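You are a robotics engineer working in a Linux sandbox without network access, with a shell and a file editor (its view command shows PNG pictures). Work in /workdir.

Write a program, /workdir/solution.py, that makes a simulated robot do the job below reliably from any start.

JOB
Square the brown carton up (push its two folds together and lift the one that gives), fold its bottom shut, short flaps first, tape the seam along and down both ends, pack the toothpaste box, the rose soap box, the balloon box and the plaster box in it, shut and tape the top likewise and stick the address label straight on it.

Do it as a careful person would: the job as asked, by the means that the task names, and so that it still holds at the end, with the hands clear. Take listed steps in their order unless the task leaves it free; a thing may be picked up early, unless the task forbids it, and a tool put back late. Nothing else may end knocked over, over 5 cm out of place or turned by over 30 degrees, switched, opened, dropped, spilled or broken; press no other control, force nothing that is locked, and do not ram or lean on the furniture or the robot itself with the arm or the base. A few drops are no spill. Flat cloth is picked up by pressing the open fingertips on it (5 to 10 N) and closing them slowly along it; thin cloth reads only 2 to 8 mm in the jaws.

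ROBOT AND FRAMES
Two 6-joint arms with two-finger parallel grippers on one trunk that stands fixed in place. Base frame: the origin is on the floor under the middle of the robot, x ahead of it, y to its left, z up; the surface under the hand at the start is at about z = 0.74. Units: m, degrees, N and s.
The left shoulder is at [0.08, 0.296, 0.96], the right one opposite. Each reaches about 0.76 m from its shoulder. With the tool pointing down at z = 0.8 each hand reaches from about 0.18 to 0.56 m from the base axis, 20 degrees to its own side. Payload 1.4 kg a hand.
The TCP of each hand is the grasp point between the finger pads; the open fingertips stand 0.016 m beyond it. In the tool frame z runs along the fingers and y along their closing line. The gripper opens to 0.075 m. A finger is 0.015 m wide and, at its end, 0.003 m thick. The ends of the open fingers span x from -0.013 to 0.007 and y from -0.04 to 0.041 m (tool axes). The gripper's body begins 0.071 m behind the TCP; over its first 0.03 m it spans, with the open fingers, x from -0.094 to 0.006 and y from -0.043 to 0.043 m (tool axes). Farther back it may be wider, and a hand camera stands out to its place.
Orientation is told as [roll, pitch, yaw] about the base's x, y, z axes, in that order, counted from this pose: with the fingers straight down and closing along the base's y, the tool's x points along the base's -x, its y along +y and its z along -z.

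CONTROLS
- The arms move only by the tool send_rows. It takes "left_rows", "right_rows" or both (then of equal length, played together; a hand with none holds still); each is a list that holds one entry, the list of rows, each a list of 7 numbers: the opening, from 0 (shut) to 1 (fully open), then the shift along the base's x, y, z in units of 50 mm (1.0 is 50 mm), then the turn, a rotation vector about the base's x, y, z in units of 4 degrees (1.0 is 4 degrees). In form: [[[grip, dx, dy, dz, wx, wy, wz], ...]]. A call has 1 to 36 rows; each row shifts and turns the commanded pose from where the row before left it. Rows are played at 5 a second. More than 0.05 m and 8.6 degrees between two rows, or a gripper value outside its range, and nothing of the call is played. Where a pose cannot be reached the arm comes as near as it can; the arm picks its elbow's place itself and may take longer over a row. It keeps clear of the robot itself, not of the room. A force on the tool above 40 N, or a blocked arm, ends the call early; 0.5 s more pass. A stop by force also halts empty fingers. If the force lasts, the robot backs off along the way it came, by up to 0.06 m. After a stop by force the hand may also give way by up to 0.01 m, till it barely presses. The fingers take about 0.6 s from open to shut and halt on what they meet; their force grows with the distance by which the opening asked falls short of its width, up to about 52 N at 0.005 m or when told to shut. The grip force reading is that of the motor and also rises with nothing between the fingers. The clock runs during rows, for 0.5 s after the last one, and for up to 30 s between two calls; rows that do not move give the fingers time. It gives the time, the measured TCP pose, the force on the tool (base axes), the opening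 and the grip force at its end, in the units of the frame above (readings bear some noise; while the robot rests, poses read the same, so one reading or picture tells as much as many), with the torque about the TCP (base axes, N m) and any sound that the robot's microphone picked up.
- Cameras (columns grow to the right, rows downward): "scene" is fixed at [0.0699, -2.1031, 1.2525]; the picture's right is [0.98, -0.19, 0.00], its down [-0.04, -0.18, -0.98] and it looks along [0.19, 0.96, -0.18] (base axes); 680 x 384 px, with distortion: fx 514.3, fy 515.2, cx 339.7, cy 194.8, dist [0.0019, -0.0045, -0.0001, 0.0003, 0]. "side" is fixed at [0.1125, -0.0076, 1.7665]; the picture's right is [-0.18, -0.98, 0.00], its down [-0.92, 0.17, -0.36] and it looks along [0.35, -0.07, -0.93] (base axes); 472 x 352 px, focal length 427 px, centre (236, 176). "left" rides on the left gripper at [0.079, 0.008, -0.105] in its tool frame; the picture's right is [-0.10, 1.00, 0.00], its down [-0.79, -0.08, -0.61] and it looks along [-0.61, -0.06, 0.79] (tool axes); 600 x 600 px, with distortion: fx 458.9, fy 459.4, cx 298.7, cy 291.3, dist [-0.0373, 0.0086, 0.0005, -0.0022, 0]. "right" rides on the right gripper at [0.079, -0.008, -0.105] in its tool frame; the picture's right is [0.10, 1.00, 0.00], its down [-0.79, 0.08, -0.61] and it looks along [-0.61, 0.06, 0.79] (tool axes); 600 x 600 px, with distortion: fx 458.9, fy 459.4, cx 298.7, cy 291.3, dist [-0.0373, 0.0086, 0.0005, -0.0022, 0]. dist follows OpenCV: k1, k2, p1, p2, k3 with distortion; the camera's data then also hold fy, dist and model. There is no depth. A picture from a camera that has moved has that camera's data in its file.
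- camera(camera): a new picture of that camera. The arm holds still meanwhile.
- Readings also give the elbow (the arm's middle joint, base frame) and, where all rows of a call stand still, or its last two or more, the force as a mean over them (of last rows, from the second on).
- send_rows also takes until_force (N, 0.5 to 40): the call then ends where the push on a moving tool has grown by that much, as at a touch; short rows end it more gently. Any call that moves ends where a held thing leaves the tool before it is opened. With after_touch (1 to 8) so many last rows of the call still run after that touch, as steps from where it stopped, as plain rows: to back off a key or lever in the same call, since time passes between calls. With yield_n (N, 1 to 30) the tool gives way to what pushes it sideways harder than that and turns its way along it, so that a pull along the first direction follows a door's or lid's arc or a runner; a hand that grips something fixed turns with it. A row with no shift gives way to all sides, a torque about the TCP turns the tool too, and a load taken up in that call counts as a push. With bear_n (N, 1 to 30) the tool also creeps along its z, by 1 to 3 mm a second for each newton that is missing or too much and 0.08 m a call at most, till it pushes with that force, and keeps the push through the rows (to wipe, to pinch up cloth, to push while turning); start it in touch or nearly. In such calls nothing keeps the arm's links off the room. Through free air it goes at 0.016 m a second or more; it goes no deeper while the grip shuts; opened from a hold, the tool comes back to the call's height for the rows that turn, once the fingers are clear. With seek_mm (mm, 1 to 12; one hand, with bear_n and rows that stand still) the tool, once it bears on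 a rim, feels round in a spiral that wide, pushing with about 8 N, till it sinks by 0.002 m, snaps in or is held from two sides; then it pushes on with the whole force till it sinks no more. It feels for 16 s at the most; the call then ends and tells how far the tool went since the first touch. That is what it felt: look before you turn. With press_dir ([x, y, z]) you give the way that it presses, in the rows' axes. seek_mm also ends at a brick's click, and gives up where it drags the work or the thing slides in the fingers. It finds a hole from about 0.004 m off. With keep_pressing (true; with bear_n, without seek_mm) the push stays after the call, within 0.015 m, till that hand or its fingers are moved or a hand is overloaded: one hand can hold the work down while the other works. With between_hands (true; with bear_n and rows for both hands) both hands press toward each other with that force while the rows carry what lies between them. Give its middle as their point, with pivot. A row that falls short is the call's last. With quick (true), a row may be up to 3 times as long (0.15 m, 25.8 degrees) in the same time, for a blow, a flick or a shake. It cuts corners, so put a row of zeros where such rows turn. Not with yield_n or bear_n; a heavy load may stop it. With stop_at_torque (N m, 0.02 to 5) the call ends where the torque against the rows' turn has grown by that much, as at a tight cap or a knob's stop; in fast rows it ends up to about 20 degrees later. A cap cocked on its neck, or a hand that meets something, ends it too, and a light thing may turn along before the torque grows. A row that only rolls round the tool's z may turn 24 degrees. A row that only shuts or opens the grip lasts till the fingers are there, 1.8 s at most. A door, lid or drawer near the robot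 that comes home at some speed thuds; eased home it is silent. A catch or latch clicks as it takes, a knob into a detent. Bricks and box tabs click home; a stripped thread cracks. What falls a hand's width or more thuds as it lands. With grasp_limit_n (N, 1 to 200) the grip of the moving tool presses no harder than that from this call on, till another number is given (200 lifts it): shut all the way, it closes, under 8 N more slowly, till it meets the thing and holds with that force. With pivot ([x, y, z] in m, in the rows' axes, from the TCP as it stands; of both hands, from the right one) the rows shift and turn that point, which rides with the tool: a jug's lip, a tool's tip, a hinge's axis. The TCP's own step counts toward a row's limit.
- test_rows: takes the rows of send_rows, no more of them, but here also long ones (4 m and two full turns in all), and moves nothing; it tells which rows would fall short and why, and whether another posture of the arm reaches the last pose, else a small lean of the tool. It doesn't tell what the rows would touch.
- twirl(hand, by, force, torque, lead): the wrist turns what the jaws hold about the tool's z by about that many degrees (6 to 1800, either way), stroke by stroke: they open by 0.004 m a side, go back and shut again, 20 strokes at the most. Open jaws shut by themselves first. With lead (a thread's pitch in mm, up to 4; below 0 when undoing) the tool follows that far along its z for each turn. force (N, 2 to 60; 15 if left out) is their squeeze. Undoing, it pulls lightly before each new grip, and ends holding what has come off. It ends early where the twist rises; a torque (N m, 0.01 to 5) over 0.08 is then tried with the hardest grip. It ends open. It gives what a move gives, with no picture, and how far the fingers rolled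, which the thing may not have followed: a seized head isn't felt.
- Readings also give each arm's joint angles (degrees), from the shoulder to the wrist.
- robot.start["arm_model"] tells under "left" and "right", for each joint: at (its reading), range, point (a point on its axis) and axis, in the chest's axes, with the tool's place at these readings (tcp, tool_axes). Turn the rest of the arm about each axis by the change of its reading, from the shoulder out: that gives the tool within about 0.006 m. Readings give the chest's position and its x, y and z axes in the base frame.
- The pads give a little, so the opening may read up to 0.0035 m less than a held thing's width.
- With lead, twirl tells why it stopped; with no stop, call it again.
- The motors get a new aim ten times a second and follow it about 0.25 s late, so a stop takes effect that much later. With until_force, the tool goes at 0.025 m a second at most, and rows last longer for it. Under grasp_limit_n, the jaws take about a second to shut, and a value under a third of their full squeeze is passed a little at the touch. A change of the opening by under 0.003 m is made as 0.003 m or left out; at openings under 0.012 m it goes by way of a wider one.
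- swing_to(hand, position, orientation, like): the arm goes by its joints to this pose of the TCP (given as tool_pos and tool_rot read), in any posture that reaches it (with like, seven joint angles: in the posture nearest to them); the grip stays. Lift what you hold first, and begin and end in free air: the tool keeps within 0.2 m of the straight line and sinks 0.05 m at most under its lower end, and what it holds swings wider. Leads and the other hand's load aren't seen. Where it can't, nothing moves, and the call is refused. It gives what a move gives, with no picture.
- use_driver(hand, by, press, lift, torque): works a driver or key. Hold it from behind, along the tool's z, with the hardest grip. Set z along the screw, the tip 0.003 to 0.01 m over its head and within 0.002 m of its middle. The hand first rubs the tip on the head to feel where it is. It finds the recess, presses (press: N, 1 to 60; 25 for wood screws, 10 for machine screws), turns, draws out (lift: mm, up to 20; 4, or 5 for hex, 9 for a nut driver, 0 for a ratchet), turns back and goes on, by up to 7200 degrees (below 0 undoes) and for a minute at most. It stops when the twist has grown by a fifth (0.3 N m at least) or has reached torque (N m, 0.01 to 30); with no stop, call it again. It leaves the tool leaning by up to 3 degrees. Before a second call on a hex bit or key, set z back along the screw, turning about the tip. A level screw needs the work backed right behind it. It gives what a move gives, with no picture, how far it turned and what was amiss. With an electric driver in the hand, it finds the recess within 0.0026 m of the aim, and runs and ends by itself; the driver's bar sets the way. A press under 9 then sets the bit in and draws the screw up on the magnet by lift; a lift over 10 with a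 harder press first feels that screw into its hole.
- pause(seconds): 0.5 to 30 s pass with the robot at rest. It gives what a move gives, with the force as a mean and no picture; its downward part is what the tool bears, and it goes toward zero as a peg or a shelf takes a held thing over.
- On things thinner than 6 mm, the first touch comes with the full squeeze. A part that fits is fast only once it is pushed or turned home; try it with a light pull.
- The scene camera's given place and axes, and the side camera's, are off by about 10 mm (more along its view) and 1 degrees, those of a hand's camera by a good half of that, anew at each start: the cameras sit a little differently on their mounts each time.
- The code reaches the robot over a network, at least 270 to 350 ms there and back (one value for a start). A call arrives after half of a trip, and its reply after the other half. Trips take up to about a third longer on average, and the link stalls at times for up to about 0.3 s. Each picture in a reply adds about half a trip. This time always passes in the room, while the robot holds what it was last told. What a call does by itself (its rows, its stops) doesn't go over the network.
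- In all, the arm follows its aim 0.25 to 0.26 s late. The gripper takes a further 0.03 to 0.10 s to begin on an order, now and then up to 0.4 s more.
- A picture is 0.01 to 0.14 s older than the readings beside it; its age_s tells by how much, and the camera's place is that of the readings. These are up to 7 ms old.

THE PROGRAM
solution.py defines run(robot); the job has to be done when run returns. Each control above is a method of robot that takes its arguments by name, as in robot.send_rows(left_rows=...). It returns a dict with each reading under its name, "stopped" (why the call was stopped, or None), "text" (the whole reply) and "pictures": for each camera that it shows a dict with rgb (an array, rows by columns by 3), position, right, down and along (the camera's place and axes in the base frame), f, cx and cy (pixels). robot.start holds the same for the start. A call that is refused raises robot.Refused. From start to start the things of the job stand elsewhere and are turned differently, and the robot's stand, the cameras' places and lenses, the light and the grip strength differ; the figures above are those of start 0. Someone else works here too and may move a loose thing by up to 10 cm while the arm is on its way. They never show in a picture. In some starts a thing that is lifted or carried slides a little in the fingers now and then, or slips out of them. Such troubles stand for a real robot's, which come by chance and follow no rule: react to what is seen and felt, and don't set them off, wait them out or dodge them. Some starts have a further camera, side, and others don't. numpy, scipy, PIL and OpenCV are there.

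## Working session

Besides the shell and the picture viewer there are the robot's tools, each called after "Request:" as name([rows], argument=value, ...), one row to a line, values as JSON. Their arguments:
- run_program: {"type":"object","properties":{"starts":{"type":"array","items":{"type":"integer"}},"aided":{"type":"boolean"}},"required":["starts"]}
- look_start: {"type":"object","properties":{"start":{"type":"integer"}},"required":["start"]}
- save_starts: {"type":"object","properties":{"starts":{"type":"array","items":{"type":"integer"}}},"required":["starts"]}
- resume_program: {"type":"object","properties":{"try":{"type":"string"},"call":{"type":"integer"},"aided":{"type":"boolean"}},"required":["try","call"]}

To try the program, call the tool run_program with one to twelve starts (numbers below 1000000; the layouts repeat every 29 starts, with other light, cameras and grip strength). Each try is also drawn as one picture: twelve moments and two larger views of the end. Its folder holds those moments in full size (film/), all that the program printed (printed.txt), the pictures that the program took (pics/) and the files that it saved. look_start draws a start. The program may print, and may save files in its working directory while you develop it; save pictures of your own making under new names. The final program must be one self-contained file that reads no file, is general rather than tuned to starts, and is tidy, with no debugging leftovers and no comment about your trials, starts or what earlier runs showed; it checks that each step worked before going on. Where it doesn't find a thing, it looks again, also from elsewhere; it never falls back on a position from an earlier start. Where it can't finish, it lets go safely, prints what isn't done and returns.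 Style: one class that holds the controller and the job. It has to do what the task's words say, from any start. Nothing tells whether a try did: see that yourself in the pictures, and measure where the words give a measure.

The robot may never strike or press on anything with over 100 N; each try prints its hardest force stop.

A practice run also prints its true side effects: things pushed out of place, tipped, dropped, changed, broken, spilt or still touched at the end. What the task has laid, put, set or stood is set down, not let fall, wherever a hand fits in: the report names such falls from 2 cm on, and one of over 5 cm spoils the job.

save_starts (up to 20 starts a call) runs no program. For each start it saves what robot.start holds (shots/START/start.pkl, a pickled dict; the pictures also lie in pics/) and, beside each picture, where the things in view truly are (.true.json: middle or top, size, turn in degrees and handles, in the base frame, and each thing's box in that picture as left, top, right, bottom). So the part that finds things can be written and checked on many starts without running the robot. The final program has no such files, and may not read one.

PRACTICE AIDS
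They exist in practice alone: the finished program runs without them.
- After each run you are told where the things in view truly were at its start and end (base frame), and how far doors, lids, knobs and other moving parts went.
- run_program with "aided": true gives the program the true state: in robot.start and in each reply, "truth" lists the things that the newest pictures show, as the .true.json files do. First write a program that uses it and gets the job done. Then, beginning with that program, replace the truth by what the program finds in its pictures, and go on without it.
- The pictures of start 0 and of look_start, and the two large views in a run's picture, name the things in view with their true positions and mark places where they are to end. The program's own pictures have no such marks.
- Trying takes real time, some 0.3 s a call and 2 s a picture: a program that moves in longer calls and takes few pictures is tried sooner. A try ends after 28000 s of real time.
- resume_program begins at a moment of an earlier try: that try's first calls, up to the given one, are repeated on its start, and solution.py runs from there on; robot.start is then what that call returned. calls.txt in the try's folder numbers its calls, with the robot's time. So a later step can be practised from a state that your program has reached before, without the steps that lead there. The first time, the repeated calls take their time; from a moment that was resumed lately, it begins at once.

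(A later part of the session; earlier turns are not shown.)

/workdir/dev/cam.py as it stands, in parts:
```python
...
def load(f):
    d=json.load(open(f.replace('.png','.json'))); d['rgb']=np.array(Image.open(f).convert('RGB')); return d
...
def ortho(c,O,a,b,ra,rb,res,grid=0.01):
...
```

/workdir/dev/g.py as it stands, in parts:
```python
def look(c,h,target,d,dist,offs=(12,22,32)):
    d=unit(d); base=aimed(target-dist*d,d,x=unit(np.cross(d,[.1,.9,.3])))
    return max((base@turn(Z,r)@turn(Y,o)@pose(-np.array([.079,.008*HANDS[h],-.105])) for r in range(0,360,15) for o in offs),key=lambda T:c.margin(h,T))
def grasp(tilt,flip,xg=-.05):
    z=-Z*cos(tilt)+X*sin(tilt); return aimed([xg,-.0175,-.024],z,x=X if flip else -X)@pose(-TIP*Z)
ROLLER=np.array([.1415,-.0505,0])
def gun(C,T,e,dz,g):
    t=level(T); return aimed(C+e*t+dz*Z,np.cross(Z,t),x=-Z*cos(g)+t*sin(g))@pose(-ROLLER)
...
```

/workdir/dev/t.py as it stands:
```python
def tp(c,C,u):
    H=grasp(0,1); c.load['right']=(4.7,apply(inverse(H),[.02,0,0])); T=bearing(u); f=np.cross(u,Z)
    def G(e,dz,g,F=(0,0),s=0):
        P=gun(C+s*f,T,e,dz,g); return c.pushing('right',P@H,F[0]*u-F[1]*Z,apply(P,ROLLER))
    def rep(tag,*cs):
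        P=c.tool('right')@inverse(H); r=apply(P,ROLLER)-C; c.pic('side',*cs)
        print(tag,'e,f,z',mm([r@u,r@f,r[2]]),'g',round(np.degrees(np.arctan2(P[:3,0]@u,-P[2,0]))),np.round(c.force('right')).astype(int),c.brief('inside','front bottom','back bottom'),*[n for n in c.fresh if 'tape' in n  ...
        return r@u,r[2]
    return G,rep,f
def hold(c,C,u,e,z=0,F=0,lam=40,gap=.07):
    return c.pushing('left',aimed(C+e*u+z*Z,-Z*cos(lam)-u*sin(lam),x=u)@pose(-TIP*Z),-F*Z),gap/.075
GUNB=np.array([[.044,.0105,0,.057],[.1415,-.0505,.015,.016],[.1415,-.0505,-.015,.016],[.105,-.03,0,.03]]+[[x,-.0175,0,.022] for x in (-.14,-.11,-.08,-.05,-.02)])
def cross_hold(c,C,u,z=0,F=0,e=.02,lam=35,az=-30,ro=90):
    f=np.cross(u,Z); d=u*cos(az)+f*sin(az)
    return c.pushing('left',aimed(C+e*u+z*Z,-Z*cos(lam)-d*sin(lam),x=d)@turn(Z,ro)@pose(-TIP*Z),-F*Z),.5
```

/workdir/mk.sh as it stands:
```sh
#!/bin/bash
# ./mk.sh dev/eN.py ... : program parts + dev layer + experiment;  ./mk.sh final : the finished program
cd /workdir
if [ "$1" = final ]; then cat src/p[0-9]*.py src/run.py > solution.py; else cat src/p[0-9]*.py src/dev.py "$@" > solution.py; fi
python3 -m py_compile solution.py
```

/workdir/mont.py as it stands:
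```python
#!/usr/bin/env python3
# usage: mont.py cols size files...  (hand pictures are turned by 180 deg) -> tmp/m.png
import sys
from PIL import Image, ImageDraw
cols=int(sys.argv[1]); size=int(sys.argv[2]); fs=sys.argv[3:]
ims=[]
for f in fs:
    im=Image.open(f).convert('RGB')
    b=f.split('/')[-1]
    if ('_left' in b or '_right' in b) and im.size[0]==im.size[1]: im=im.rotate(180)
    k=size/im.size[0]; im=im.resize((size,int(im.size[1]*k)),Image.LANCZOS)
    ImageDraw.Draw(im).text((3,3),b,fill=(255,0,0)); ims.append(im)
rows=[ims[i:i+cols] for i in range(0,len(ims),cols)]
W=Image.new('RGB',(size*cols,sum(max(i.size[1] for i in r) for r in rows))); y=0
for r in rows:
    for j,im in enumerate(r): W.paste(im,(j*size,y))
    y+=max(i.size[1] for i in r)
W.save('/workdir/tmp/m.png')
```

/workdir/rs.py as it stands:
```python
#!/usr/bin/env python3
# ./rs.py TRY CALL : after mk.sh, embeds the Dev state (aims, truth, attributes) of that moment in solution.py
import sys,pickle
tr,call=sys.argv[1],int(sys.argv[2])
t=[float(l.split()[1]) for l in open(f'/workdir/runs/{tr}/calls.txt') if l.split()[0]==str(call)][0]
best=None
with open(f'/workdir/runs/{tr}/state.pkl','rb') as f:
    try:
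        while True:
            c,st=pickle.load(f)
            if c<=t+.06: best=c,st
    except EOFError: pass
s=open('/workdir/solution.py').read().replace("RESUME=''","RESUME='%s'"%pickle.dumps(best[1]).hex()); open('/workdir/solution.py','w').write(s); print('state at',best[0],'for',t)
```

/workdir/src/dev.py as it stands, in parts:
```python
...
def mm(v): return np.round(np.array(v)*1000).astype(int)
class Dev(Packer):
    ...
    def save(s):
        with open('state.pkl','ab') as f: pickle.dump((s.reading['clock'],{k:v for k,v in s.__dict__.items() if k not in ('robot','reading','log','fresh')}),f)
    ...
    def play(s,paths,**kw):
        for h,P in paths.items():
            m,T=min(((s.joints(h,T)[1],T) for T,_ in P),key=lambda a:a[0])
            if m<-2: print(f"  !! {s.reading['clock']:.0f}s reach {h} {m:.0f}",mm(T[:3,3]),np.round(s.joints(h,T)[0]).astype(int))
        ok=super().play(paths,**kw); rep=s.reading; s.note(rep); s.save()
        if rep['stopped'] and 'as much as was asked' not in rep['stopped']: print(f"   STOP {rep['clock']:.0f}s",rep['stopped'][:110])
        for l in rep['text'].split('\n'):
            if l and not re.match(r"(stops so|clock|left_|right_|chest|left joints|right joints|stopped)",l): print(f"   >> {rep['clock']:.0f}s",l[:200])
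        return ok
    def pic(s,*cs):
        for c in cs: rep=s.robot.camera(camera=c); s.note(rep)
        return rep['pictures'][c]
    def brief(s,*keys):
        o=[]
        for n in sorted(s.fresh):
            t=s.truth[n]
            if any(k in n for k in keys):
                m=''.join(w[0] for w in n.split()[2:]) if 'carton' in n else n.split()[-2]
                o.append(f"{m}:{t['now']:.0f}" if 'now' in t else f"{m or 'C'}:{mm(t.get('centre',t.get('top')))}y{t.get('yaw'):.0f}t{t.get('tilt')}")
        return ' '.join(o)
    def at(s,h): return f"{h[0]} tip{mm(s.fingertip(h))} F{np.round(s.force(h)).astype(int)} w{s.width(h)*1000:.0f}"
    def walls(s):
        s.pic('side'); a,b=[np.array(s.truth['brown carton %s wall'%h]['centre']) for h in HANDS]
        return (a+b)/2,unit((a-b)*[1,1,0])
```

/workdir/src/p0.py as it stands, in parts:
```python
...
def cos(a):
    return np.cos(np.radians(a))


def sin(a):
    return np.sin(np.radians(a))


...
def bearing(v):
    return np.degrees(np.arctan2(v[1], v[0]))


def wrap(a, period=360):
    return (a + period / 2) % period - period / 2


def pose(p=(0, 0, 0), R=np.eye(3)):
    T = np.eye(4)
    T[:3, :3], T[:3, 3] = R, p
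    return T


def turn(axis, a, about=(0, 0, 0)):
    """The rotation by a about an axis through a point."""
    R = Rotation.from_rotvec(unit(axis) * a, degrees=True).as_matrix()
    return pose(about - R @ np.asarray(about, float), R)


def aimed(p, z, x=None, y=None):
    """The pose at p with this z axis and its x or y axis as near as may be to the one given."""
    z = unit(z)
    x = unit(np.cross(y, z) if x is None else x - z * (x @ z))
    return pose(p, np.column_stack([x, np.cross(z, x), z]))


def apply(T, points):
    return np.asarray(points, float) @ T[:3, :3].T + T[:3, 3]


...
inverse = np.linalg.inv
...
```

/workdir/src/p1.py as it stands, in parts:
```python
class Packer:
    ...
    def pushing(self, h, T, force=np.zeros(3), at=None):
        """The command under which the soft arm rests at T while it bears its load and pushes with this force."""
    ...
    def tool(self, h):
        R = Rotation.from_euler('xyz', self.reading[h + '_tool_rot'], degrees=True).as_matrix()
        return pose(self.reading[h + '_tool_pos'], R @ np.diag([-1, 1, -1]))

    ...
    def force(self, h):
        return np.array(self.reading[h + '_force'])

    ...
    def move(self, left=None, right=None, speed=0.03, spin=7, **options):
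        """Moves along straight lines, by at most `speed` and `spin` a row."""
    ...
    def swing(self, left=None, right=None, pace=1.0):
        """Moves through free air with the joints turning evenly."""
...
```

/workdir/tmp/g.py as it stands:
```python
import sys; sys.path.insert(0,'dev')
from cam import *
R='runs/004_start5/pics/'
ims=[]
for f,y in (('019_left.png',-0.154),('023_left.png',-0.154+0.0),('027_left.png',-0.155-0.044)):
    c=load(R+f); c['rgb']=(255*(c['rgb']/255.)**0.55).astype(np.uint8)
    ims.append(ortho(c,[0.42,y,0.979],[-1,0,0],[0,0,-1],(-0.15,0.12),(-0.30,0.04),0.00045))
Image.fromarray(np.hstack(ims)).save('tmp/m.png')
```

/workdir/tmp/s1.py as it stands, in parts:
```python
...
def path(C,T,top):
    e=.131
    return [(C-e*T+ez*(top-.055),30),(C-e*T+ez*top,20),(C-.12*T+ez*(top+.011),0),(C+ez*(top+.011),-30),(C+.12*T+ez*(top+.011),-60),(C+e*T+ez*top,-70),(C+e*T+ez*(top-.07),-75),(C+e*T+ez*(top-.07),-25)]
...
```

View /workdir/tmp/m.png

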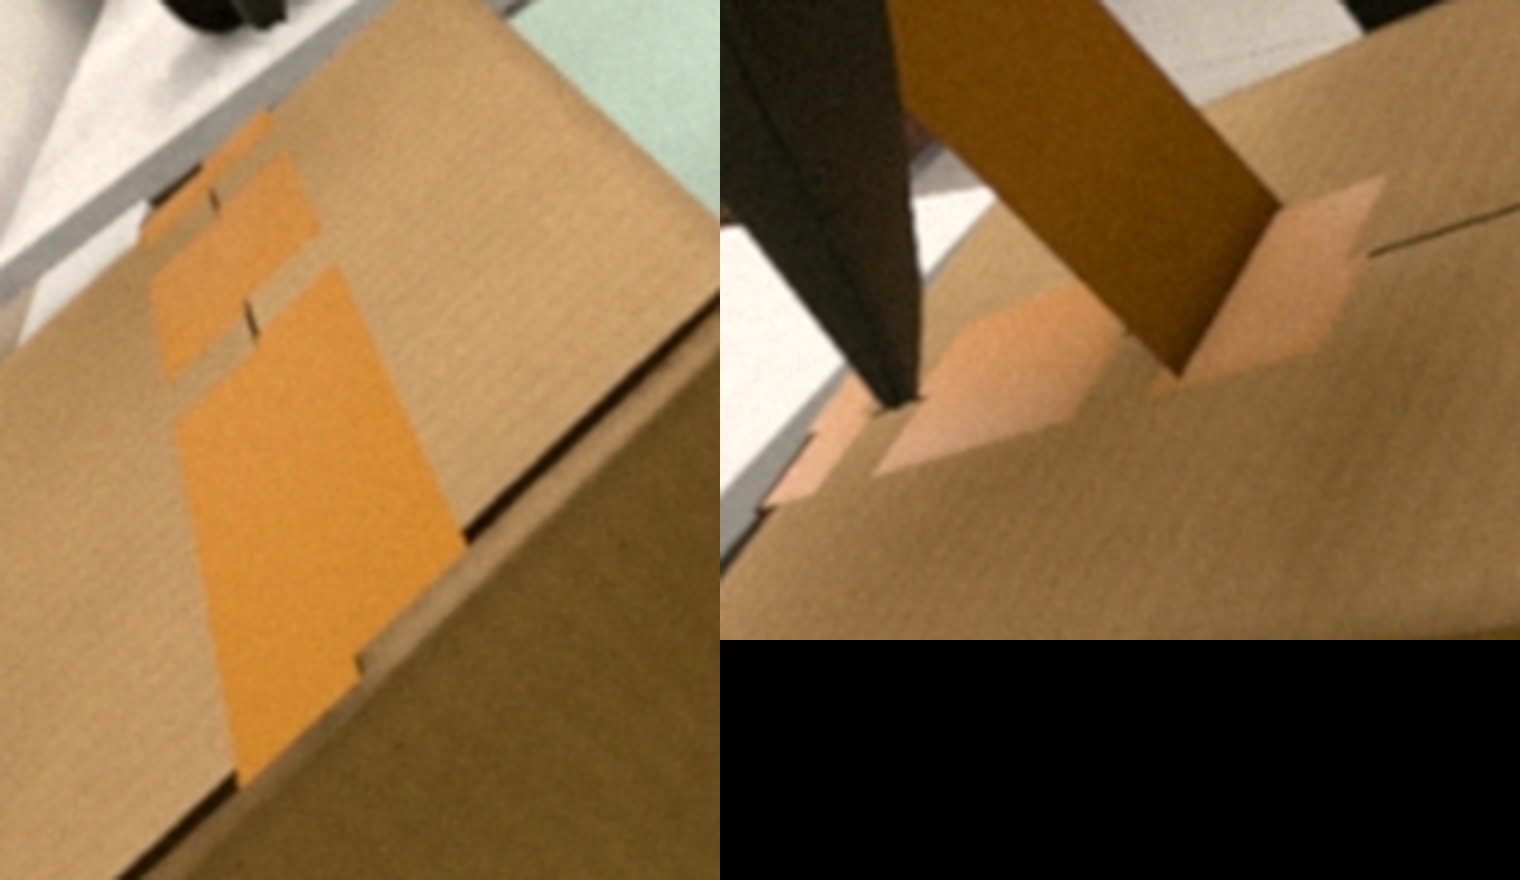

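```bash
cd /workdir
cat >> dev/t.py <<'E'
def gun_true(c,P):
    t=c.truth['blue tape gun']; v=np.array(t['handles'][0])-t['centre']
    def res(w):
        R=Rotation.from_rotvec(w).as_matrix()@P[:3,:3]; x=R[:,0]
        return np.r_[(R@[-.0934,-.0175,0]-v)/.0006,(np.degrees(np.arccos(R[2,2]))-t.get('tilt',0))/.3,wrap(bearing(x)-t['yaw'])/(.3/max(np.hypot(*x[:2]),.02)),w*3]
    w=least_squares(res,np.zeros(3)).x; return pose(t['centre'],Rotation.from_rotvec(w).as_matrix()@P[:3,:3])
def tp2(c,C,u):
    H=grasp(0,1); c.load['right']=(4.7,apply(inverse(H),[.02,0,0])); T=bearing(u); f=np.cross(u,Z)
    def G(e,dz,g,F=(0,0),s=0,roll=0,yaw=0):
        P=gun(C+s*f,T,e,dz,g); r=apply(P,ROLLER); P=turn(Z,yaw,r)@turn(u,roll,r)@P; return c.pushing('right',P@H,F[0]*u-F[1]*Z,r)
    def desc(P):
        r=apply(P,ROLLER)-C; a=-P[:3,2]
        return f"{mm([r@u,r@f,r[2]])} g{np.degrees(np.arctan2(P[:3,0]@u,-P[2,0])):.0f} ro{-np.degrees(np.arcsin(a[2])):.1f} ya{np.degrees(np.arcsin(a@u)):.1f}"
    def rep(tag,*cs):
        P=c.tool('right')@inverse(H); snd=re.findall('heard: (.*)',c.reading['text']); c.pic('side'); tr=desc(gun_true(c,P)) if 'blue tape gun' in c.fresh else ''
        if cs: c.pic(*cs)
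        print(tag,'read',desc(P),'true',tr,'F',np.round(c.force('right')).astype(int),*snd,c.brief('inside'))
    return G,rep,f
E
sed -i 's/(stops so|clock/(heard|stops so|clock/' src/dev.py
cat > dev/e27.py <<'E'
def run(robot):
    c=Dev(robot); C,u=c.C,c.u; G,rep,f=tp2(c,C,u); rep('start')
    park=aimed([.42,.40,1.12],-Z*.8+X*.3-Y*.5,x=Y-X); c.swing(left=park)
    c.move(right=[G(-.03,.012,-35,s=.01),G(-.03,.04,-40),G(-.11,.04,-40,s=-.055,roll=-12)]); rep('air')
    for e,ro in zip(np.linspace(-.11,.11,9),np.linspace(-14,10,9)):
        c.move(right=G(e,.008,-40,(0,4),-.055,ro),speed=.007); rep('ro%d'%ro)
    c.move(right=[G(.11,.04,-40,s=-.055),G(-.11,.04,-40,s=.055,roll=-3)]); rep('air')
    for e,z in zip(np.linspace(-.11,.11,9),(0,0,.004,.007,.010,.013,.016,.019,.022)):
        c.move(right=G(e,z,-40,(0,0),.055,-3),speed=.007); rep('z%d'%(z*1000))
    c.move(right=[G(.11,.08,-40,s=.055),G(-.3,.15,-20)]); rep('away')
    c.swing(left=look(c,'left',C,-u*.5-.85*Z+.1*f,.36)); c.pic('left','side')
E
./mk.sh dev/g.py dev/t.py dev/e27.py && ./rs.py 047_start3 133
```

```text
state at 250.0 for 250.8
```

Request:
resume_program(try="047_start3", call=133, aided=true)

```text
start 3: the program ran to its end; ended at 313 s after 47 calls; force stops 0; side effects: sa gun is still touched; picture: runs/050_start3/film.png
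truly, at the start (base frame, m): toothpaste box middle [0.31, 0.191, 0.756], turned 104.0 degrees; brown carton inside top [0.405, -0.005, 0.828], turned -90.0 degrees; rose soap box middle [0.419, 0.245, 0.755], turned 168.0 degrees; balloon box middle [0.351, 0.367, 0.758], turned 138.0 degrees; plaster box middle [0.335, -0.37, 0.753], turned -93.0 degrees; address label middle [0.535, 0.24, 0.815], turned -90.0 degrees; blue tape gun middle [0.484, -0.441, 0.769], turned 10.0 degrees; brown carton right bottom flap middle [0.36, -0.21, 0.745], turned to -0.0 degrees (shut 90.0, open 0.0); brown carton back bottom flap middle [0.356, -0.175, 0.752], turned to 0.0 degrees (shut 90.0, open 0.0); brown carton right wall middle [0.45, -0.21, 0.745], turned to 2.0 degrees (shut 90.0, open 0.0); brown carton back wall middle [0.45, -0.175, 0.752], turned to 178.0 degrees (shut 90.0, open 0.0); brown carton right top flap middle [0.54, -0.21, 0.745], turned to -0.0 degrees (shut 90.0, open 0.0); brown carton back top flap middle [0.544, -0.175, 0.752], turned to 0.0 degrees (shut 90.0, open 0.0)
truly, at the end (base frame, m): brown carton middle [0.373, -0.146, 0.876], turned -74.0 degrees; toothpaste box middle [0.31, 0.191, 0.756], turned 104.0 degrees; brown carton inside top [0.457, -0.121, 0.921], turned -74.0 degrees; rose soap box middle [0.419, 0.245, 0.755], turned 168.0 degrees; balloon box middle [0.351, 0.367, 0.758], turned 138.0 degrees; plaster box middle [0.335, -0.37, 0.753], turned -93.0 degrees; address label middle [0.535, 0.24, 0.815], turned -90.0 degrees; blue tape gun middle [0.531, -0.406, 1.232], turned -63.0 degrees; brown carton left bottom flap middle [0.435, -0.042, 0.923], turned to 89.9 degrees (shut 90.0, open 0.0); brown carton front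 bottom flap middle [0.415, -0.134, 0.927], turned to 90.2 degrees (shut 90.0, open 0.0); brown carton back bottom flap middle [0.497, -0.103, 0.927], turned to 90.2 degrees (shut 90.0, open 0.0); brown carton left wall middle [0.421, -0.001, 0.876], turned to 92.0 degrees (shut 90.0, open 0.0); brown carton right bottom flap middle [0.477, -0.194, 0.923], turned to 89.9 degrees (shut 90.0, open 0.0); brown carton back wall middle [0.538, -0.091, 0.876], turned to 88.0 degrees (shut 90.0, open 0.0); brown carton left top flap middle [0.421, -0.001, 0.787], turned to -0.0 degrees (shut 90.0, open 0.0); brown carton right wall middle [0.49, -0.235, 0.876], turned to 92.0 degrees (shut 90.0, open 0.0)
truly, parts that move: brown carton right bottom flap turns from 90 (shut) to 0 (open) degrees: -0 at the start, -0 to 90 on the way, 89.9 at the end; brown carton back bottom flap turns from 90 (shut) to 0 (open) degrees: 0 at the start, 0 to 90.3 on the way, 90.2 at the end; brown carton right wall turns from 90 (shut) to 0 (open) degrees: 2 at the start, 2 to 92 on the way, 92 at the end; brown carton back wall turns from 90 (shut) to 0 (open) degrees: 178 at the start, 88 to 178 on the way, 88 at the end; brown carton right top flap turns from 90 (shut) to 0 (open) degrees: -0 at the start, -0 to -0 on the way, -0 at the end; brown carton back top flap turns from 90 (shut) to 0 (open) degrees: 0 at the start, -0.1 to 1 on the way, -0.1 at the end; brown carton left bottom flap turns from 90 (shut) to 0 (open) degrees: 90 at the start, 89.9 to 90 on the way, 89.9 at the end; brown carton left wall turns from 90 (shut) to 0 (open) degrees: 92 at the start, 92 to 92 on the way, 92 at the end
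5 ya-0.4 true [-103  -57   38] g-37 ro-15.9 ya-0.9 F [ 1  0 -3] i:[ 457 -121  921]y-74tNone
ro-14 read [-110  -50   15] g-41 ro-15.9 ya0.1 true [-104  -53   16] g-38 ro-19.0 ya-0.3 F [0 0 2] snap i:[ 457 -121  921]y-74tNone
ro-11 read [-84 -51  16] g-42 ro-13.0 ya0.3 true [-77 -54  15] g-38 ro-15.9 ya-0.2 F [0 0 2] i:[ 457 -121  921]y-74tNone
ro-8 read [-58 -51  16] g-42 ro-10.0 ya0.4 true [-53 -55  15] g-38 ro-13.0 ya0.2 F [ 0 -1  3] i:[ 457 -121  921]y-74tNone
ro-5 read [-33 -51  17] g-42 ro-6.8 ya0.2 true [-27 -55  14] g-38 ro-9.9 ya-0.9 F [ 0 -1  2] i:[ 457 -121  921]y-74tNone
ro-2 read [ -5 -53  17] g-42 ro-3.3 ya0.1 true [  4 -59  13] g-38 ro-6.0 ya-0.2 F [-1 -2  2] i:[ 457 -121  921]y-74tNone
ro1 read [ 21 -52  17] g-42 ro-0.4 ya0.0 true [ 29 -58  13] g-38 ro-3.0 ya-0.3 F [ 1 -2  3] i:[ 457 -121  921]y-74tNone
ro4 read [ 46 -54  17] g-42 ro2.7 ya-0.4 true [ 55 -60  12] g-38 ro-0.0 ya-0.8 F [2 1 4] i:[ 457 -121  921]y-74tNone
ro7 read [ 73 -52  18] g-43 ro5.5 ya-0.8 true [ 83 -59  12] g-38 ro3.0 ya-0.8 F [-1 -2  4] i:[ 457 -121  921]y-74tNone
ro10 read [ 98 -53  19] g-43 ro8.7 ya-0.8 true [109 -61  13] g-39 ro6.0 ya-0.9 F [ 0 -3  3] i:[ 457 -121  921]y-74tNone
air read [-113   53   41] g-40 ro-3.3 ya-0.7 true [-107   49   39] g-37 ro-6.0 ya-0.3 F [-1 -1 -3] i:[ 457 -121  921]y-74tNone
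z0 read [-113   59   14] g-41 ro-5.4 ya-0.4 true [-108   57   14] g-38 ro-9.0 ya-0.8 F [-1 -1  0] i:[ 457 -121  921]y-74tNone
z0 read [-88  60  14] g-42 ro-5.7 ya0.1 true [-83  57  15] g-39 ro-9.0 ya-0.5 F [ 0  0 -1] i:[ 457 -121  921]y-74tNone
z4 read [-58  59  15] g-41 ro-5.0 ya-0.2 true [-51  55  13] g-38 ro-8.0 ya-0.5 F [ 0  0 -1] i:[ 457 -121  921]y-74tNone
z7 read [-31  58  15] g-41 ro-4.9 ya0.0 true [-24  54  13] g-38 ro-8.0 ya-0.6 F [-2 -1 -2] i:[ 457 -121  921]y-74tNone
z10 read [-1 55 16] g-40 ro-4.1 ya-0.0 true [ 6 50 13] g-37 ro-7.0 ya-0.5 F [-1 -1 -3] i:[ 457 -121  921]y-74tNone
z13 read [28 57 17] g-40 ro-4.3 ya-0.1 true [37 51 13] g-36 ro-7.0 ya-1.1 F [-2 -2 -3] i:[ 457 -121  921]y-74tNone
z16 read [55 54 18] g-40 ro-3.5 ya0.2 true [65 48 13] g-36 ro-6.0 ya0.1 F [-1 -2 -5] i:[ 457 -121  921]y-74tNone
z19 read [84 53 19] g-40 ro-3.7 ya0.2 true [94 47 15] g-36 ro-6.0 ya0.1 F [-2 -3 -5] i:[ 457 -121  921]y-74tNone
z22 read [110  54  22] g-40 ro-3.9 ya0.1 true [121  46  16] g-35 ro-6.1 ya-0.5 F [ 0 -1 -4] i:[ 457 -121  921]y-74tNone
away read [-300    0  151] g-21 ro-0.6 ya-0.2 true [-297    0  153] g-19 ro-4.0 ya-1.2 F [-2  1 -7] i:[ 457 -121  921]y-74tNone
```

```bash
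cd /workdir && ./mont.py 2 640 $(ls runs/050_start3/pics/*left.png | tail -1) $(ls runs/050_start3/pics/*side.png | tail -1)
```

```text
(no output)
```

View /workdir/tmp/m.png

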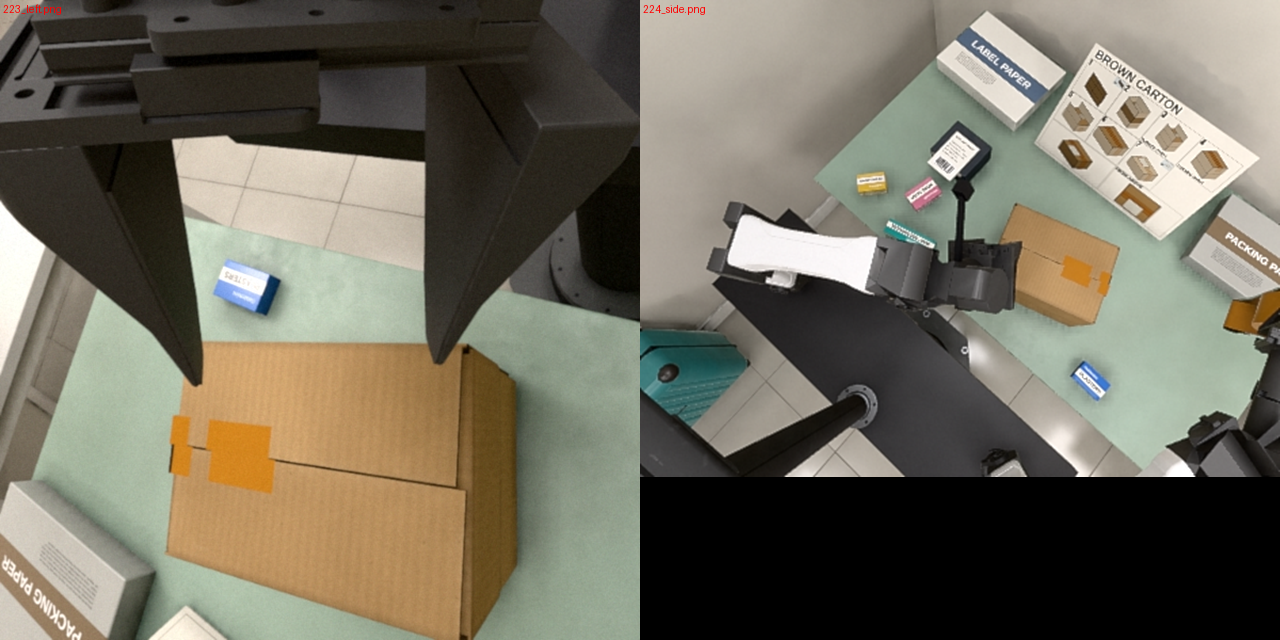

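```bash
cd /workdir
cat > dev/e28.py <<'E'
def run(robot):
    c=Dev(robot); C,u=c.walls(); C[2]=.929; c.C,c.u=C,u; G,rep,f=tp2(c,C,u)
    park=aimed([.42,.40,1.12],-Z*.8+X*.3-Y*.5,x=Y-X); c.swing(left=park)
    c.move(right=[G(-.03,.012,-35,s=.01),G(-.04,.03,-45,s=.004,roll=3),G(-.055,.03,-45,s=.004,roll=3)]); rep('air')
    for e,z in zip(np.linspace(-.05,.09,8),(0,.004,.008,.011,.014,.017,.020,.023)):
        c.move(right=G(e,z,-45,(0,0),.004,3),speed=.007); rep('z%d'%(z*1000))
    c.move(right=[G(.08,.0,-55,(0,2),.004,3),G(.105,.0,-68,(0,2),.004,3)],speed=.007); rep('end')
    for a,r in ((20,.006),(45,.008),(70,.008),(90,.008)):
        c.move(right=G(.116+r*sin(a),.003+r*cos(a),-68,(0,0),.004,3),speed=.004); rep('a%d'%a)
    for i in range(1,6):
        c.move(right=G(.124-.003*i,.003-.013*i,-68,(0,0),.004,3),speed=.004); rep('d%d'%i)
    c.move(right=[G(.17,-.06,-68),G(.22,.0,-60)]); rep('off')
    c.move(right=[G(.17,.08,-45),G(-.3,.15,-20)]); rep('away')
    c.swing(left=look(c,'left',C+.05*u,-u*.75-.65*Z+.1*f,.36)); c.pic('left')
E
./mk.sh dev/g.py dev/t.py dev/e28.py && ./rs.py 047_start3 133
```

```text
state at 250.0 for 250.8
```

Request:
resume_program(try="047_start3", call=133, aided=true)

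```text
start 3: the program ran to its end; ended at 308 s after 46 calls; force stops 0; side effects: sa gun is still touched; picture: runs/051_start3/film.png
truly, at the start (base frame, m): toothpaste box middle [0.31, 0.191, 0.756], turned 104.0 degrees; brown carton inside top [0.405, -0.005, 0.828], turned -90.0 degrees; rose soap box middle [0.419, 0.245, 0.755], turned 168.0 degrees; balloon box middle [0.351, 0.367, 0.758], turned 138.0 degrees; plaster box middle [0.335, -0.37, 0.753], turned -93.0 degrees; address label middle [0.535, 0.24, 0.815], turned -90.0 degrees; blue tape gun middle [0.484, -0.441, 0.769], turned 10.0 degrees; brown carton right bottom flap middle [0.36, -0.21, 0.745], turned to -0.0 degrees (shut 90.0, open 0.0); brown carton back bottom flap middle [0.356, -0.175, 0.752], turned to 0.0 degrees (shut 90.0, open 0.0); brown carton right wall middle [0.45, -0.21, 0.745], turned to 2.0 degrees (shut 90.0, open 0.0); brown carton back wall middle [0.45, -0.175, 0.752], turned to 178.0 degrees (shut 90.0, open 0.0); brown carton right top flap middle [0.54, -0.21, 0.745], turned to -0.0 degrees (shut 90.0, open 0.0); brown carton back top flap middle [0.544, -0.175, 0.752], turned to 0.0 degrees (shut 90.0, open 0.0)
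truly, at the end (base frame, m): brown carton middle [0.383, -0.16, 0.876], turned -73.0 degrees; toothpaste box middle [0.31, 0.191, 0.756], turned 104.0 degrees; brown carton inside top [0.466, -0.135, 0.921], turned -73.0 degrees; rose soap box middle [0.419, 0.245, 0.755], turned 168.0 degrees; balloon box middle [0.351, 0.367, 0.758], turned 138.0 degrees; plaster box middle [0.335, -0.37, 0.753], turned -93.0 degrees; address label middle [0.535, 0.24, 0.815], turned -90.0 degrees; blue tape gun middle [0.532, -0.409, 1.228], turned -67.0 degrees; brown carton left bottom flap middle [0.444, -0.056, 0.923], turned to 90.0 degrees (shut 90.0, open 0.0); brown carton left wall middle [0.43, -0.015, 0.876], turned to 92.0 degrees (shut 90.0, open 0.0); brown carton front bottom flap middle [0.424, -0.148, 0.927], turned to 90.2 degrees (shut 90.0, open 0.0); brown carton back bottom flap middle [0.506, -0.117, 0.927], turned to 90.3 degrees (shut 90.0, open 0.0); brown carton left top flap middle [0.43, -0.015, 0.787], turned to -0.0 degrees (shut 90.0, open 0.0); brown carton back wall middle [0.547, -0.104, 0.876], turned to 88.0 degrees (shut 90.0, open 0.0); brown carton right bottom flap middle [0.486, -0.208, 0.923], turned to 90.0 degrees (shut 90.0, open 0.0); brown carton front top flap middle [0.381, -0.16, 0.783], turned to -1.5 degrees (shut 90.0, open 0.0)
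truly, parts that move: brown carton right bottom flap turns from 90 (shut) to 0 (open) degrees: -0 at the start, -0 to 90 on the way, 90 at the end; brown carton back bottom flap turns from 90 (shut) to 0 (open) degrees: 0 at the start, 0 to 90.3 on the way, 90.3 at the end; brown carton right wall turns from 90 (shut) to 0 (open) degrees: 2 at the start, 2 to 92 on the way, 92 at the end; brown carton back wall turns from 90 (shut) to 0 (open) degrees: 178 at the start, 88 to 178 on the way, 88 at the end; brown carton right top flap turns from 90 (shut) to 0 (open) degrees: -0 at the start, -0 to -0 on the way, -0 at the end; brown carton back top flap turns from 90 (shut) to 0 (open) degrees: 0 at the start, -0.2 to 1 on the way, -0.2 at the end; brown carton left bottom flap turns from 90 (shut) to 0 (open) degrees: 90 at the start, 90 to 90 on the way, 90 at the end; brown carton left wall turns from 90 (shut) to 0 (open) degrees: 92 at the start, 92 to 92 on the way, 92 at the end
air read [-54   5  30] g-45 ro2.4 ya-0.4 true [-46   1  25] g-41 ro-1.0 ya-0.8 F [ 2  1 -3] i:[ 457 -121  921]y-74tNone
z0 read [-54  12  15] g-46 ro0.4 ya-0.1 true [-48   7  12] g-43 ro-3.0 ya-1.0 F [0 0 0] rip i:[ 457 -121  921]y-74tNone
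z4 read [-36  11  16] g-47 ro0.8 ya-0.3 true [-29   6  12] g-43 ro-2.0 ya-0.5 F [ 0  0 -2] i:[ 457 -121  921]y-74tNone
z8 read [-14   8  16] g-46 ro1.3 ya-0.1 true [-7  4 12] g-43 ro-2.0 ya-0.5 F [ 0 -1 -2] i:[ 457 -121  921]y-74tNone
z11 read [ 6  8 17] g-46 ro1.4 ya-0.2 true [14  2 11] g-42 ro-1.1 ya-0.0 F [-1 -2 -3] i:[ 457 -121  921]y-74tNone
z14 read [29  5 17] g-46 ro2.1 ya-0.1 true [38  1 12] g-41 ro-1.0 ya-0.2 F [-2 -2 -4] i:[ 457 -121  921]y-74tNone
z17 read [50  6 18] g-45 ro2.2 ya-0.1 true [58  0 11] g-41 ro-0.0 ya0.6 F [-1 -2 -3] snap i:[ 457 -121  921]y-74tNone
z20 read [71  6 20] g-45 ro2.3 ya0.0 true [80 -1 14] g-41 ro-0.1 ya0.2 F [-2 -2 -4] i:[ 457 -121  921]y-74tNone
z23 read [90  7 22] g-45 ro2.2 ya-0.0 true [100   0  15] g-41 ro-0.0 ya0.3 F [-1 -2 -5] i:[ 457 -121  921]y-74tNone
end read [95  3 20] g-73 ro2.7 ya-0.3 true [95 -9 11] g-69 ro1.0 ya-0.4 F [ 0 -2  2] rip i:[ 457 -121  921]y-74tNone
a20 read [109   3  22] g-71 ro2.5 ya-0.4 true [109 -10  12] g-67 ro0.9 ya-0.3 F [-2 -3 -2] rip i:[ 457 -121  921]y-74tNone
a45 read [114   4  22] g-71 ro2.5 ya-0.2 true [115  -9  10] g-67 ro1.0 ya-0.2 F [-1 -2 -2] i:[ 457 -121  921]y-74tNone
a70 read [115   4  22] g-72 ro2.5 ya-0.2 true [116  -9  11] g-67 ro1.0 ya-0.2 F [ 0 -2  0] i:[ 457 -121  921]y-74tNone
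a90 read [115   4  21] g-72 ro2.6 ya-0.2 true [116  -8  11] g-68 ro1.0 ya-0.3 F [-1 -1  0] i:[ 457 -121  921]y-74tNone
d1 read [108   5  20] g-75 ro2.3 ya-0.1 true [109  -8  11] g-71 ro0.0 ya-0.4 F [ 0 -2  3] i:[ 457 -121  921]y-74tNone
d2 read [103   6  19] g-78 ro2.3 ya-0.0 true [104  -6  10] g-73 ro-0.0 ya0.4 F [1 1 6] i:[ 457 -121  921]y-74tNone
d3 read [98  7 15] g-80 ro2.6 ya0.1 true [97 -6 10] g-77 ro1.0 ya0.8 F [-1  0  8] rip i:[ 457 -121  921]y-74tNone
d4 read [92  7 11] g-82 ro2.6 ya0.2 true [88 -7 10] g-80 ro1.0 ya0.5 F [0 1 8] i:[ 457 -121  921]y-74tNone
d5 read [88  7  5] g-84 ro2.7 ya0.4 true [83 -7 10] g-84 ro1.0 ya0.7 F [0 1 8] i:[ 457 -121  921]y-74tNone
off read [219  -1  -6] g-60 ro-0.3 ya-0.1 true [225 -15 -19] g-55 ro-1.0 ya-0.4 F [-1 -3 -4] rip, snap i:[ 466 -135  921]y-73tNone
away read [-303   -1  148] g-21 ro-0.3 ya-0.4 true [-299   -3  149] g-19 ro-3.0 ya-1.8 F [-2  1 -6] i:[ 466 -135  921]y-73tNone
```

```bash
cd /workdir && head -5 runs/051_start3/printed.txt; ./mont.py 1 600 $(ls runs/051_start3/pics/*left.png | tail -1)
```

```text
air read [-54   5  30] g-45 ro2.4 ya-0.4 true [-46   1  25] g-41 ro-1.0 ya-0.8 F [ 2  1 -3] i:[ 457 -121  921]y-74tNone
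z0 read [-54  12  15] g-46 ro0.4 ya-0.1 true [-48   7  12] g-43 ro-3.0 ya-1.0 F [0 0 0] rip i:[ 457 -121  921]y-74tNone
z4 read [-36  11  16] g-47 ro0.8 ya-0.3 true [-29   6  12] g-43 ro-2.0 ya-0.5 F [ 0  0 -2] i:[ 457 -121  921]y-74tNone
z8 read [-14   8  16] g-46 ro1.3 ya-0.1 true [-7  4 12] g-43 ro-2.0 ya-0.5 F [ 0 -1 -2] i:[ 457 -121  921]y-74tNone
z11 read [ 6  8 17] g-46 ro1.4 ya-0.2 true [14  2 11] g-42 ro-1.1 ya-0.0 F [-1 -2 -3] i:[ 457 -121  921]y-74tNone
```

View /workdir/tmp/m.png

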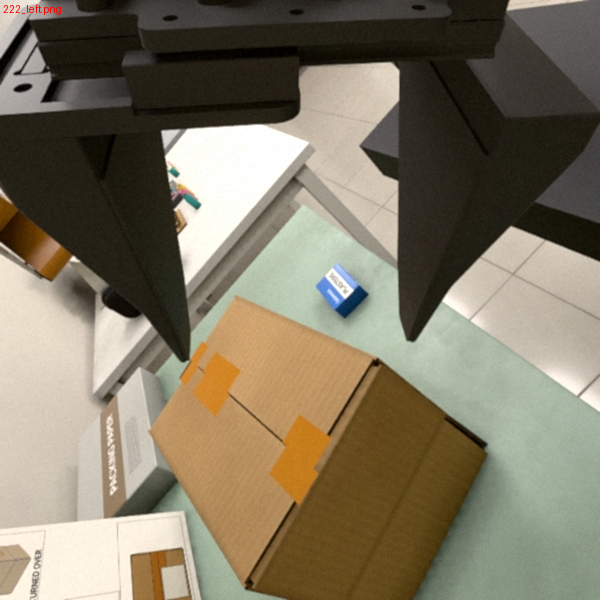

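```bash
cd /workdir && head -2 runs/050_start3/printed.txt
python3 - <<'E'
import sys; sys.path.insert(0,'dev')
from cam import *
import json,glob
c=load('runs/046_start3/pics/158_scene.png')
u=np.array([np.cos(np.radians(106)),np.sin(np.radians(106)),0]); f=np.cross(u,[0,0,1])
O=np.array([.491,-.235,.929])-.002*u
a=ortho(c,O,f,[0,0,-1],(-.11,.11),(-.03,.12),.0004)
c=load('runs/051_start3/pics/222_left.png'); O=np.array([.4665,-.1335,.929]); u=np.array([np.cos(np.radians(107)),np.sin(np.radians(107)),0]); f=np.cross(u,[0,0,1])
b=ortho(c,O,u,f,(-.16,.16),(-.075,.075),.0004)
Image.fromarray(np.hstack([a[:375],b[:375]])).save('tmp/m.png')
E
```

```text
start read [-13  16   7] g-32 ro-1.2 ya1.9 true [-5 16 12] g-29 ro-5.0 ya1.7 F [ 0 -2 14] i:[ 458 -121  921]y-74tNone
air read [-110  -54   39] g-40 ro-12.5 ya-0.4 true [-103  -57   38] g-37 ro-15.9 ya-0.9 F [ 1  0 -3] i:[ 457 -121  921]y-74tNone
```

View /workdir/tmp/m.png

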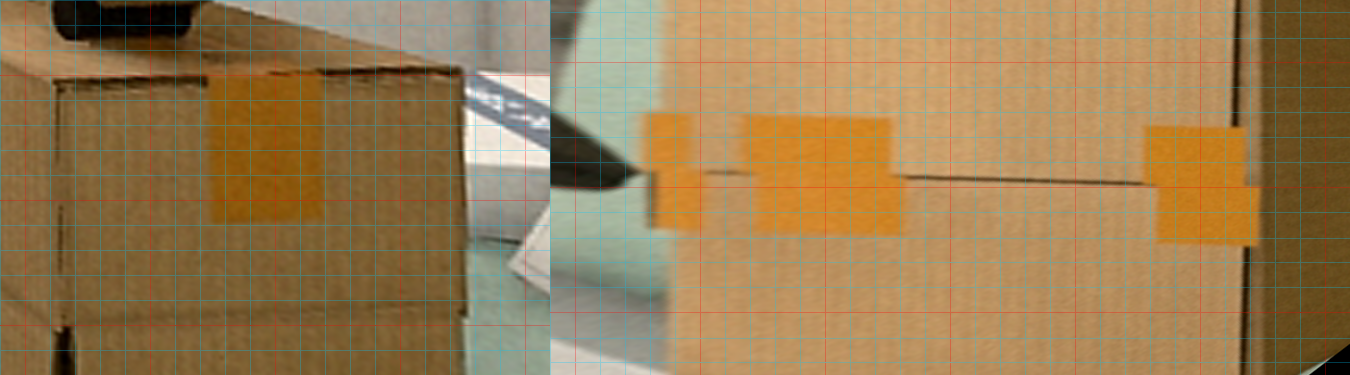

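```bash
cd /workdir
grep -n send runs/046_start3/calls.txt | sed -n '/^9[5-9]\|^10[0-9]/p' | tr '\n' ';'
cat > dev/tape.py <<'E'
PARK=aimed([.42,.40,1.12],-Z*.8+X*.3-Y*.5,x=Y-X)
def tape(c,C,u):
    H=grasp(0,1); c.load['right']=(4.7,apply(inverse(H),[.02,0,0])); T=bearing(u); f=np.cross(u,Z); B=np.array([u,f,Z])
    off=np.zeros(3); trim=np.zeros(3)
    read=lambda: B@(apply(c.tool('right')@inverse(H),ROLLER)-C)
    def G(e,z,g,F=(0,0)):
        p=np.array([e,0,z])-off+trim; P=gun(C+p[1]*f,T,p[0],p[2],g)
        return c.pushing('right',P@H,F[0]*u-F[1]*Z,apply(P,ROLLER))
    def true():
        c.pic('side'); Cn=np.array(c.truth['brown carton inside']['top']); Cn[2]=C[2]
        return B@(apply(gun_true(c,c.tool('right')@inverse(H)),ROLLER)-Cn)
    def fix(): off[1]=true()[1]-read()[1]
    def go(tag,*ws,speed=.007):
        c.move(right=[G(*w) for w in ws],speed=speed,spin=5); r=read()+off; trim[1]-=.7*r[1]
        snd=re.findall('heard: (.*)',c.reading['text']); print(tag,mm(r),mm(true()),np.round(c.force('right')).astype(int),*snd,c.brief('inside','back bottom')); return r
    c.swing(right=G(-.19,.04,3),pace=.7); c.move(right=G(-.15,.04,3)); fix()
    go('air',(-.17,.02,3),(-.16,-.05,3),speed=.02)
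    r=go('press',(-.1355,-.05,3),(-.1355,-.05,3,(7,0))); off[0]=-.1355-r[0]
    go('up',(-.1355,-.02,3,(7,0)),(-.1355,.005,3,(7,0)))
    go('hover',(-.13,.03,0),(-.112,.028,-3)); fix()
    r=go('land',(-.112,.012,-3),(-.112,.012,-3,(0,8))); off[2]=.012-r[2]
    go('roll',(-.07,.012,-3,(1,9)))
    go('firm',(-.07,.012,-3,(0,15)))
    c.move(left=[hold(c,C,u,-.03,0,0),hold(c,C,u,.02,.03,0),hold(c,C,u,.25,.05,0,50)],speed=.02); c.swing(left=PARK)
    go('roll',(-.035,.012,-20,(1,14))); go('roll',(.0,.012,-40,(1,10))); fix()
    go('roll',(.045,.012,-55,(1,8))); go('roll',(.09,.012,-68,(1,8))); fix()
    r=go('roll',(.10,.012,-68,(1,8))); off[2]+=.012-r[2]
    go('drop',(.125,.012,-68,(1,7)),(.145,.012,-68,(1,6)))
    go('hang',(.15,-.008,-68))
    c.swing(left=cross_hold(c,C,u,.14,e=.03)); c.move(left=[cross_hold(c,C,u,.02,e=0),cross_hold(c,C,u,0,5,e=0),cross_hold(c,C,u,0,25,e=0)],speed=.012); print(c.at('left'))
    go('press',(.1355,-.008,-68),(.1355,-.008,-68,(-7,0)))
    go('down',(.1355,-.055,-68,(-7,0)))
    go('off',(.16,-.055,-68))
    c.move(left=[cross_hold(c,C,u,0,0,e=0),cross_hold(c,C,u,.14,e=.03)]); c.swing(left=PARK)
    go('away',(.19,.0,-60),(.17,.10,-45),(-.3,.15,-20),speed=.03)
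E
cat > dev/e29.py <<'E'
def run(robot):
    c=Dev(robot); C,u=c.walls(); C=np.array(c.truth['brown carton inside']['top']); C[2]=.929
    tape(c,C,u); f=np.cross(u,Z)
    c.swing(left=look(c,'left',C+.05*u,-u*.75-.65*Z+.1*f,.36)); c.pic('left','scene')
E
./mk.sh dev/g.py dev/t.py dev/tape.py dev/e29.py && ./rs.py 046_start3 100
```

```text
96:96 193.3 s send_rows;98:98 196.0 s send_rows;99:99 199.7 s send_rows;101:101 206.4 s send_rows;102:102 207.7 s send_rows;105:105 210.3 s send_rows;107:107 214.2 s send_rows;state at 199.7 for 200.0
```

Request:
resume_program(try="046_start3", call=100, aided=true)

```text
start 3: the program ran to its end; ended at 294 s after 52 calls; force stops 0; side effects: sa gun is still touched; picture: runs/052_start3/film.png
truly, at the start (base frame, m): toothpaste box middle [0.31, 0.191, 0.756], turned 104.0 degrees; brown carton inside top [0.405, -0.005, 0.828], turned -90.0 degrees; rose soap box middle [0.419, 0.245, 0.755], turned 168.0 degrees; balloon box middle [0.351, 0.367, 0.758], turned 138.0 degrees; plaster box middle [0.335, -0.37, 0.753], turned -93.0 degrees; address label middle [0.535, 0.24, 0.815], turned -90.0 degrees; blue tape gun middle [0.484, -0.441, 0.769], turned 10.0 degrees; brown carton right bottom flap middle [0.36, -0.21, 0.745], turned to -0.0 degrees (shut 90.0, open 0.0); brown carton back bottom flap middle [0.356, -0.175, 0.752], turned to 0.0 degrees (shut 90.0, open 0.0); brown carton right wall middle [0.45, -0.21, 0.745], turned to 2.0 degrees (shut 90.0, open 0.0); brown carton back wall middle [0.45, -0.175, 0.752], turned to 178.0 degrees (shut 90.0, open 0.0); brown carton right top flap middle [0.54, -0.21, 0.745], turned to -0.0 degrees (shut 90.0, open 0.0); brown carton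 back top flap middle [0.544, -0.175, 0.752], turned to 0.0 degrees (shut 90.0, open 0.0)
truly, at the end (base frame, m): brown carton middle [0.386, -0.192, 0.876], turned -74.0 degrees; toothpaste box middle [0.31, 0.191, 0.756], turned 104.0 degrees; brown carton inside top [0.47, -0.168, 0.921], turned -74.0 degrees; rose soap box middle [0.419, 0.245, 0.755], turned 168.0 degrees; balloon box middle [0.351, 0.367, 0.758], turned 138.0 degrees; plaster box middle [0.335, -0.37, 0.753], turned -93.0 degrees; address label middle [0.535, 0.24, 0.815], turned -90.0 degrees; blue tape gun middle [0.555, -0.404, 1.231], turned -70.0 degrees; brown carton left bottom flap middle [0.448, -0.089, 0.923], turned to 90.0 degrees (shut 90.0, open 0.0); brown carton left wall middle [0.435, -0.048, 0.876], turned to 92.0 degrees (shut 90.0, open 0.0); brown carton front bottom flap middle [0.428, -0.18, 0.927], turned to 90.3 degrees (shut 90.0, open 0.0); brown carton back bottom flap middle [0.51, -0.15, 0.927], turned to 90.2 degrees (shut 90.0, open 0.0); brown carton left top flap middle [0.435, -0.048, 0.787], turned to -0.0 degrees (shut 90.0, open 0.0); brown carton back wall middle [0.551, -0.138, 0.876], turned to 88.0 degrees (shut 90.0, open 0.0); brown carton right bottom flap middle [0.489, -0.241, 0.923], turned to 90.0 degrees (shut 90.0, open 0.0); brown carton front top flap middle [0.386, -0.192, 0.783], turned to -0.3 degrees (shut 90.0, open 0.0)
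truly, parts that move: brown carton right bottom flap turns from 90 (shut) to 0 (open) degrees: -0 at the start, -0 to 90 on the way, 90 at the end; brown carton back bottom flap turns from 90 (shut) to 0 (open) degrees: 0 at the start, 0 to 90.3 on the way, 90.2 at the end; brown carton right wall turns from 90 (shut) to 0 (open) degrees: 2 at the start, 2 to 92.1 on the way, 92 at the end; brown carton back wall turns from 90 (shut) to 0 (open) degrees: 178 at the start, 87.9 to 178 on the way, 88 at the end; brown carton right top flap turns from 90 (shut) to 0 (open) degrees: -0 at the start, -0 to -0 on the way, 0 at the end; brown carton back top flap turns from 90 (shut) to 0 (open) degrees: 0 at the start, 0 to 0 on the way, 0 at the end; brown carton left bottom flap turns from 90 (shut) to 0 (open) degrees: 90 at the start, 88.9 to 90 on the way, 90 at the end; brown carton left wall turns from 90 (shut) to 0 (open) degrees: 92.1 at the start, 92 to 92.1 on the way, 92 at the end
air [-160   -1  -49] [-151   -2  -46] [-1  0 -3] bbf:90 i:[ 457 -121  921]y-74tNone
press [-135    2  -48] [-133   -1  -46] [ 3 -6 -3] rip bbf:90 i:[ 457 -121  921]y-74tNone
up [-84 -14   9] [-74 -16  12] [-1  0 -5] rip, rip bbf:90 i:[ 457 -121  921]y-74tNone
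hover [-110    9   30] [-100    7   33] [ 2 -1 -3] bbf:90 i:[ 457 -121  921]y-74tNone
land [-109   -3    6] [-98  -1  12] [1 0 5] bbf:90 i:[ 457 -121  921]y-74tNone
roll [-68   2  11] [-58   7  12] [ 1 -2  3] rip bbf:90 i:[ 457 -121  921]y-74tNone
firm [-69  -2   8] [-56   4  12] [ 0 -1 11] bbf:90 i:[ 457 -121  921]y-74tNone
roll [-29   8  12] [-15   9  12] [ 0 -2 12] rip, rip bbf:90 i:[ 457 -121  921]y-74tNone
roll [ 5  7 19] [14  1 12] [ 0 -2  7] rip bbf:90 i:[ 457 -121  921]y-74tNone
roll [44 -2 22] [47 -5 12] [-1 -2  6] rip, rip bbf:90 i:[ 457 -121  921]y-74tNone
roll [90 -1 22] [88 -9 11] [ 0 -2  5] rip, rip bbf:90 i:[ 457 -121  921]y-74tNone
roll [98 -2 22] [96 -2 12] [-2 -2  6] bbf:90 i:[ 457 -121  921]y-74tNone
drop [166   1 -14] [172   2 -21] [ 0  0 -3] rip bbf:90 i:[ 457 -121  921]y-74tNone
hang [155  -2  -9] [159  -2 -19] [ 0  2 -4] bbf:90 i:[ 457 -121  921]y-74tNone
   >> 264s left hand out of reach, approached as far as the arm can: row 11 (row 11: the arm would meet the other arm; short by 0.013 m and 2.0 degrees)
   >> 268s left hand out of reach, approached as far as the arm can: row 13 (row 13: the arm would meet the other arm; short by 0.013 m and 1.0 degrees)
   >> 268s the left upper arm leant on something, up to 10 N
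l tip[ 484  -20 1008] F[-2  0  0] w37
press [119 -17   0] [140 -15 -10] [ 0  2 -6] bbf:90 i:[ 459 -136  921]y-73tNone
down [110 -10 -36] [146 -11 -45] [ 0  0 -3] bbf:90 i:[ 466 -152  921]y-74tNone
off [164  17 -54] [200  16 -64] [ 1  1 -4] bbf:90 i:[ 466 -152  921]y-74tNone
away [-300    6  151] [-249   20  152] [-2  1 -6] bbf:90 i:[ 470 -168  921]y-74tNone
```

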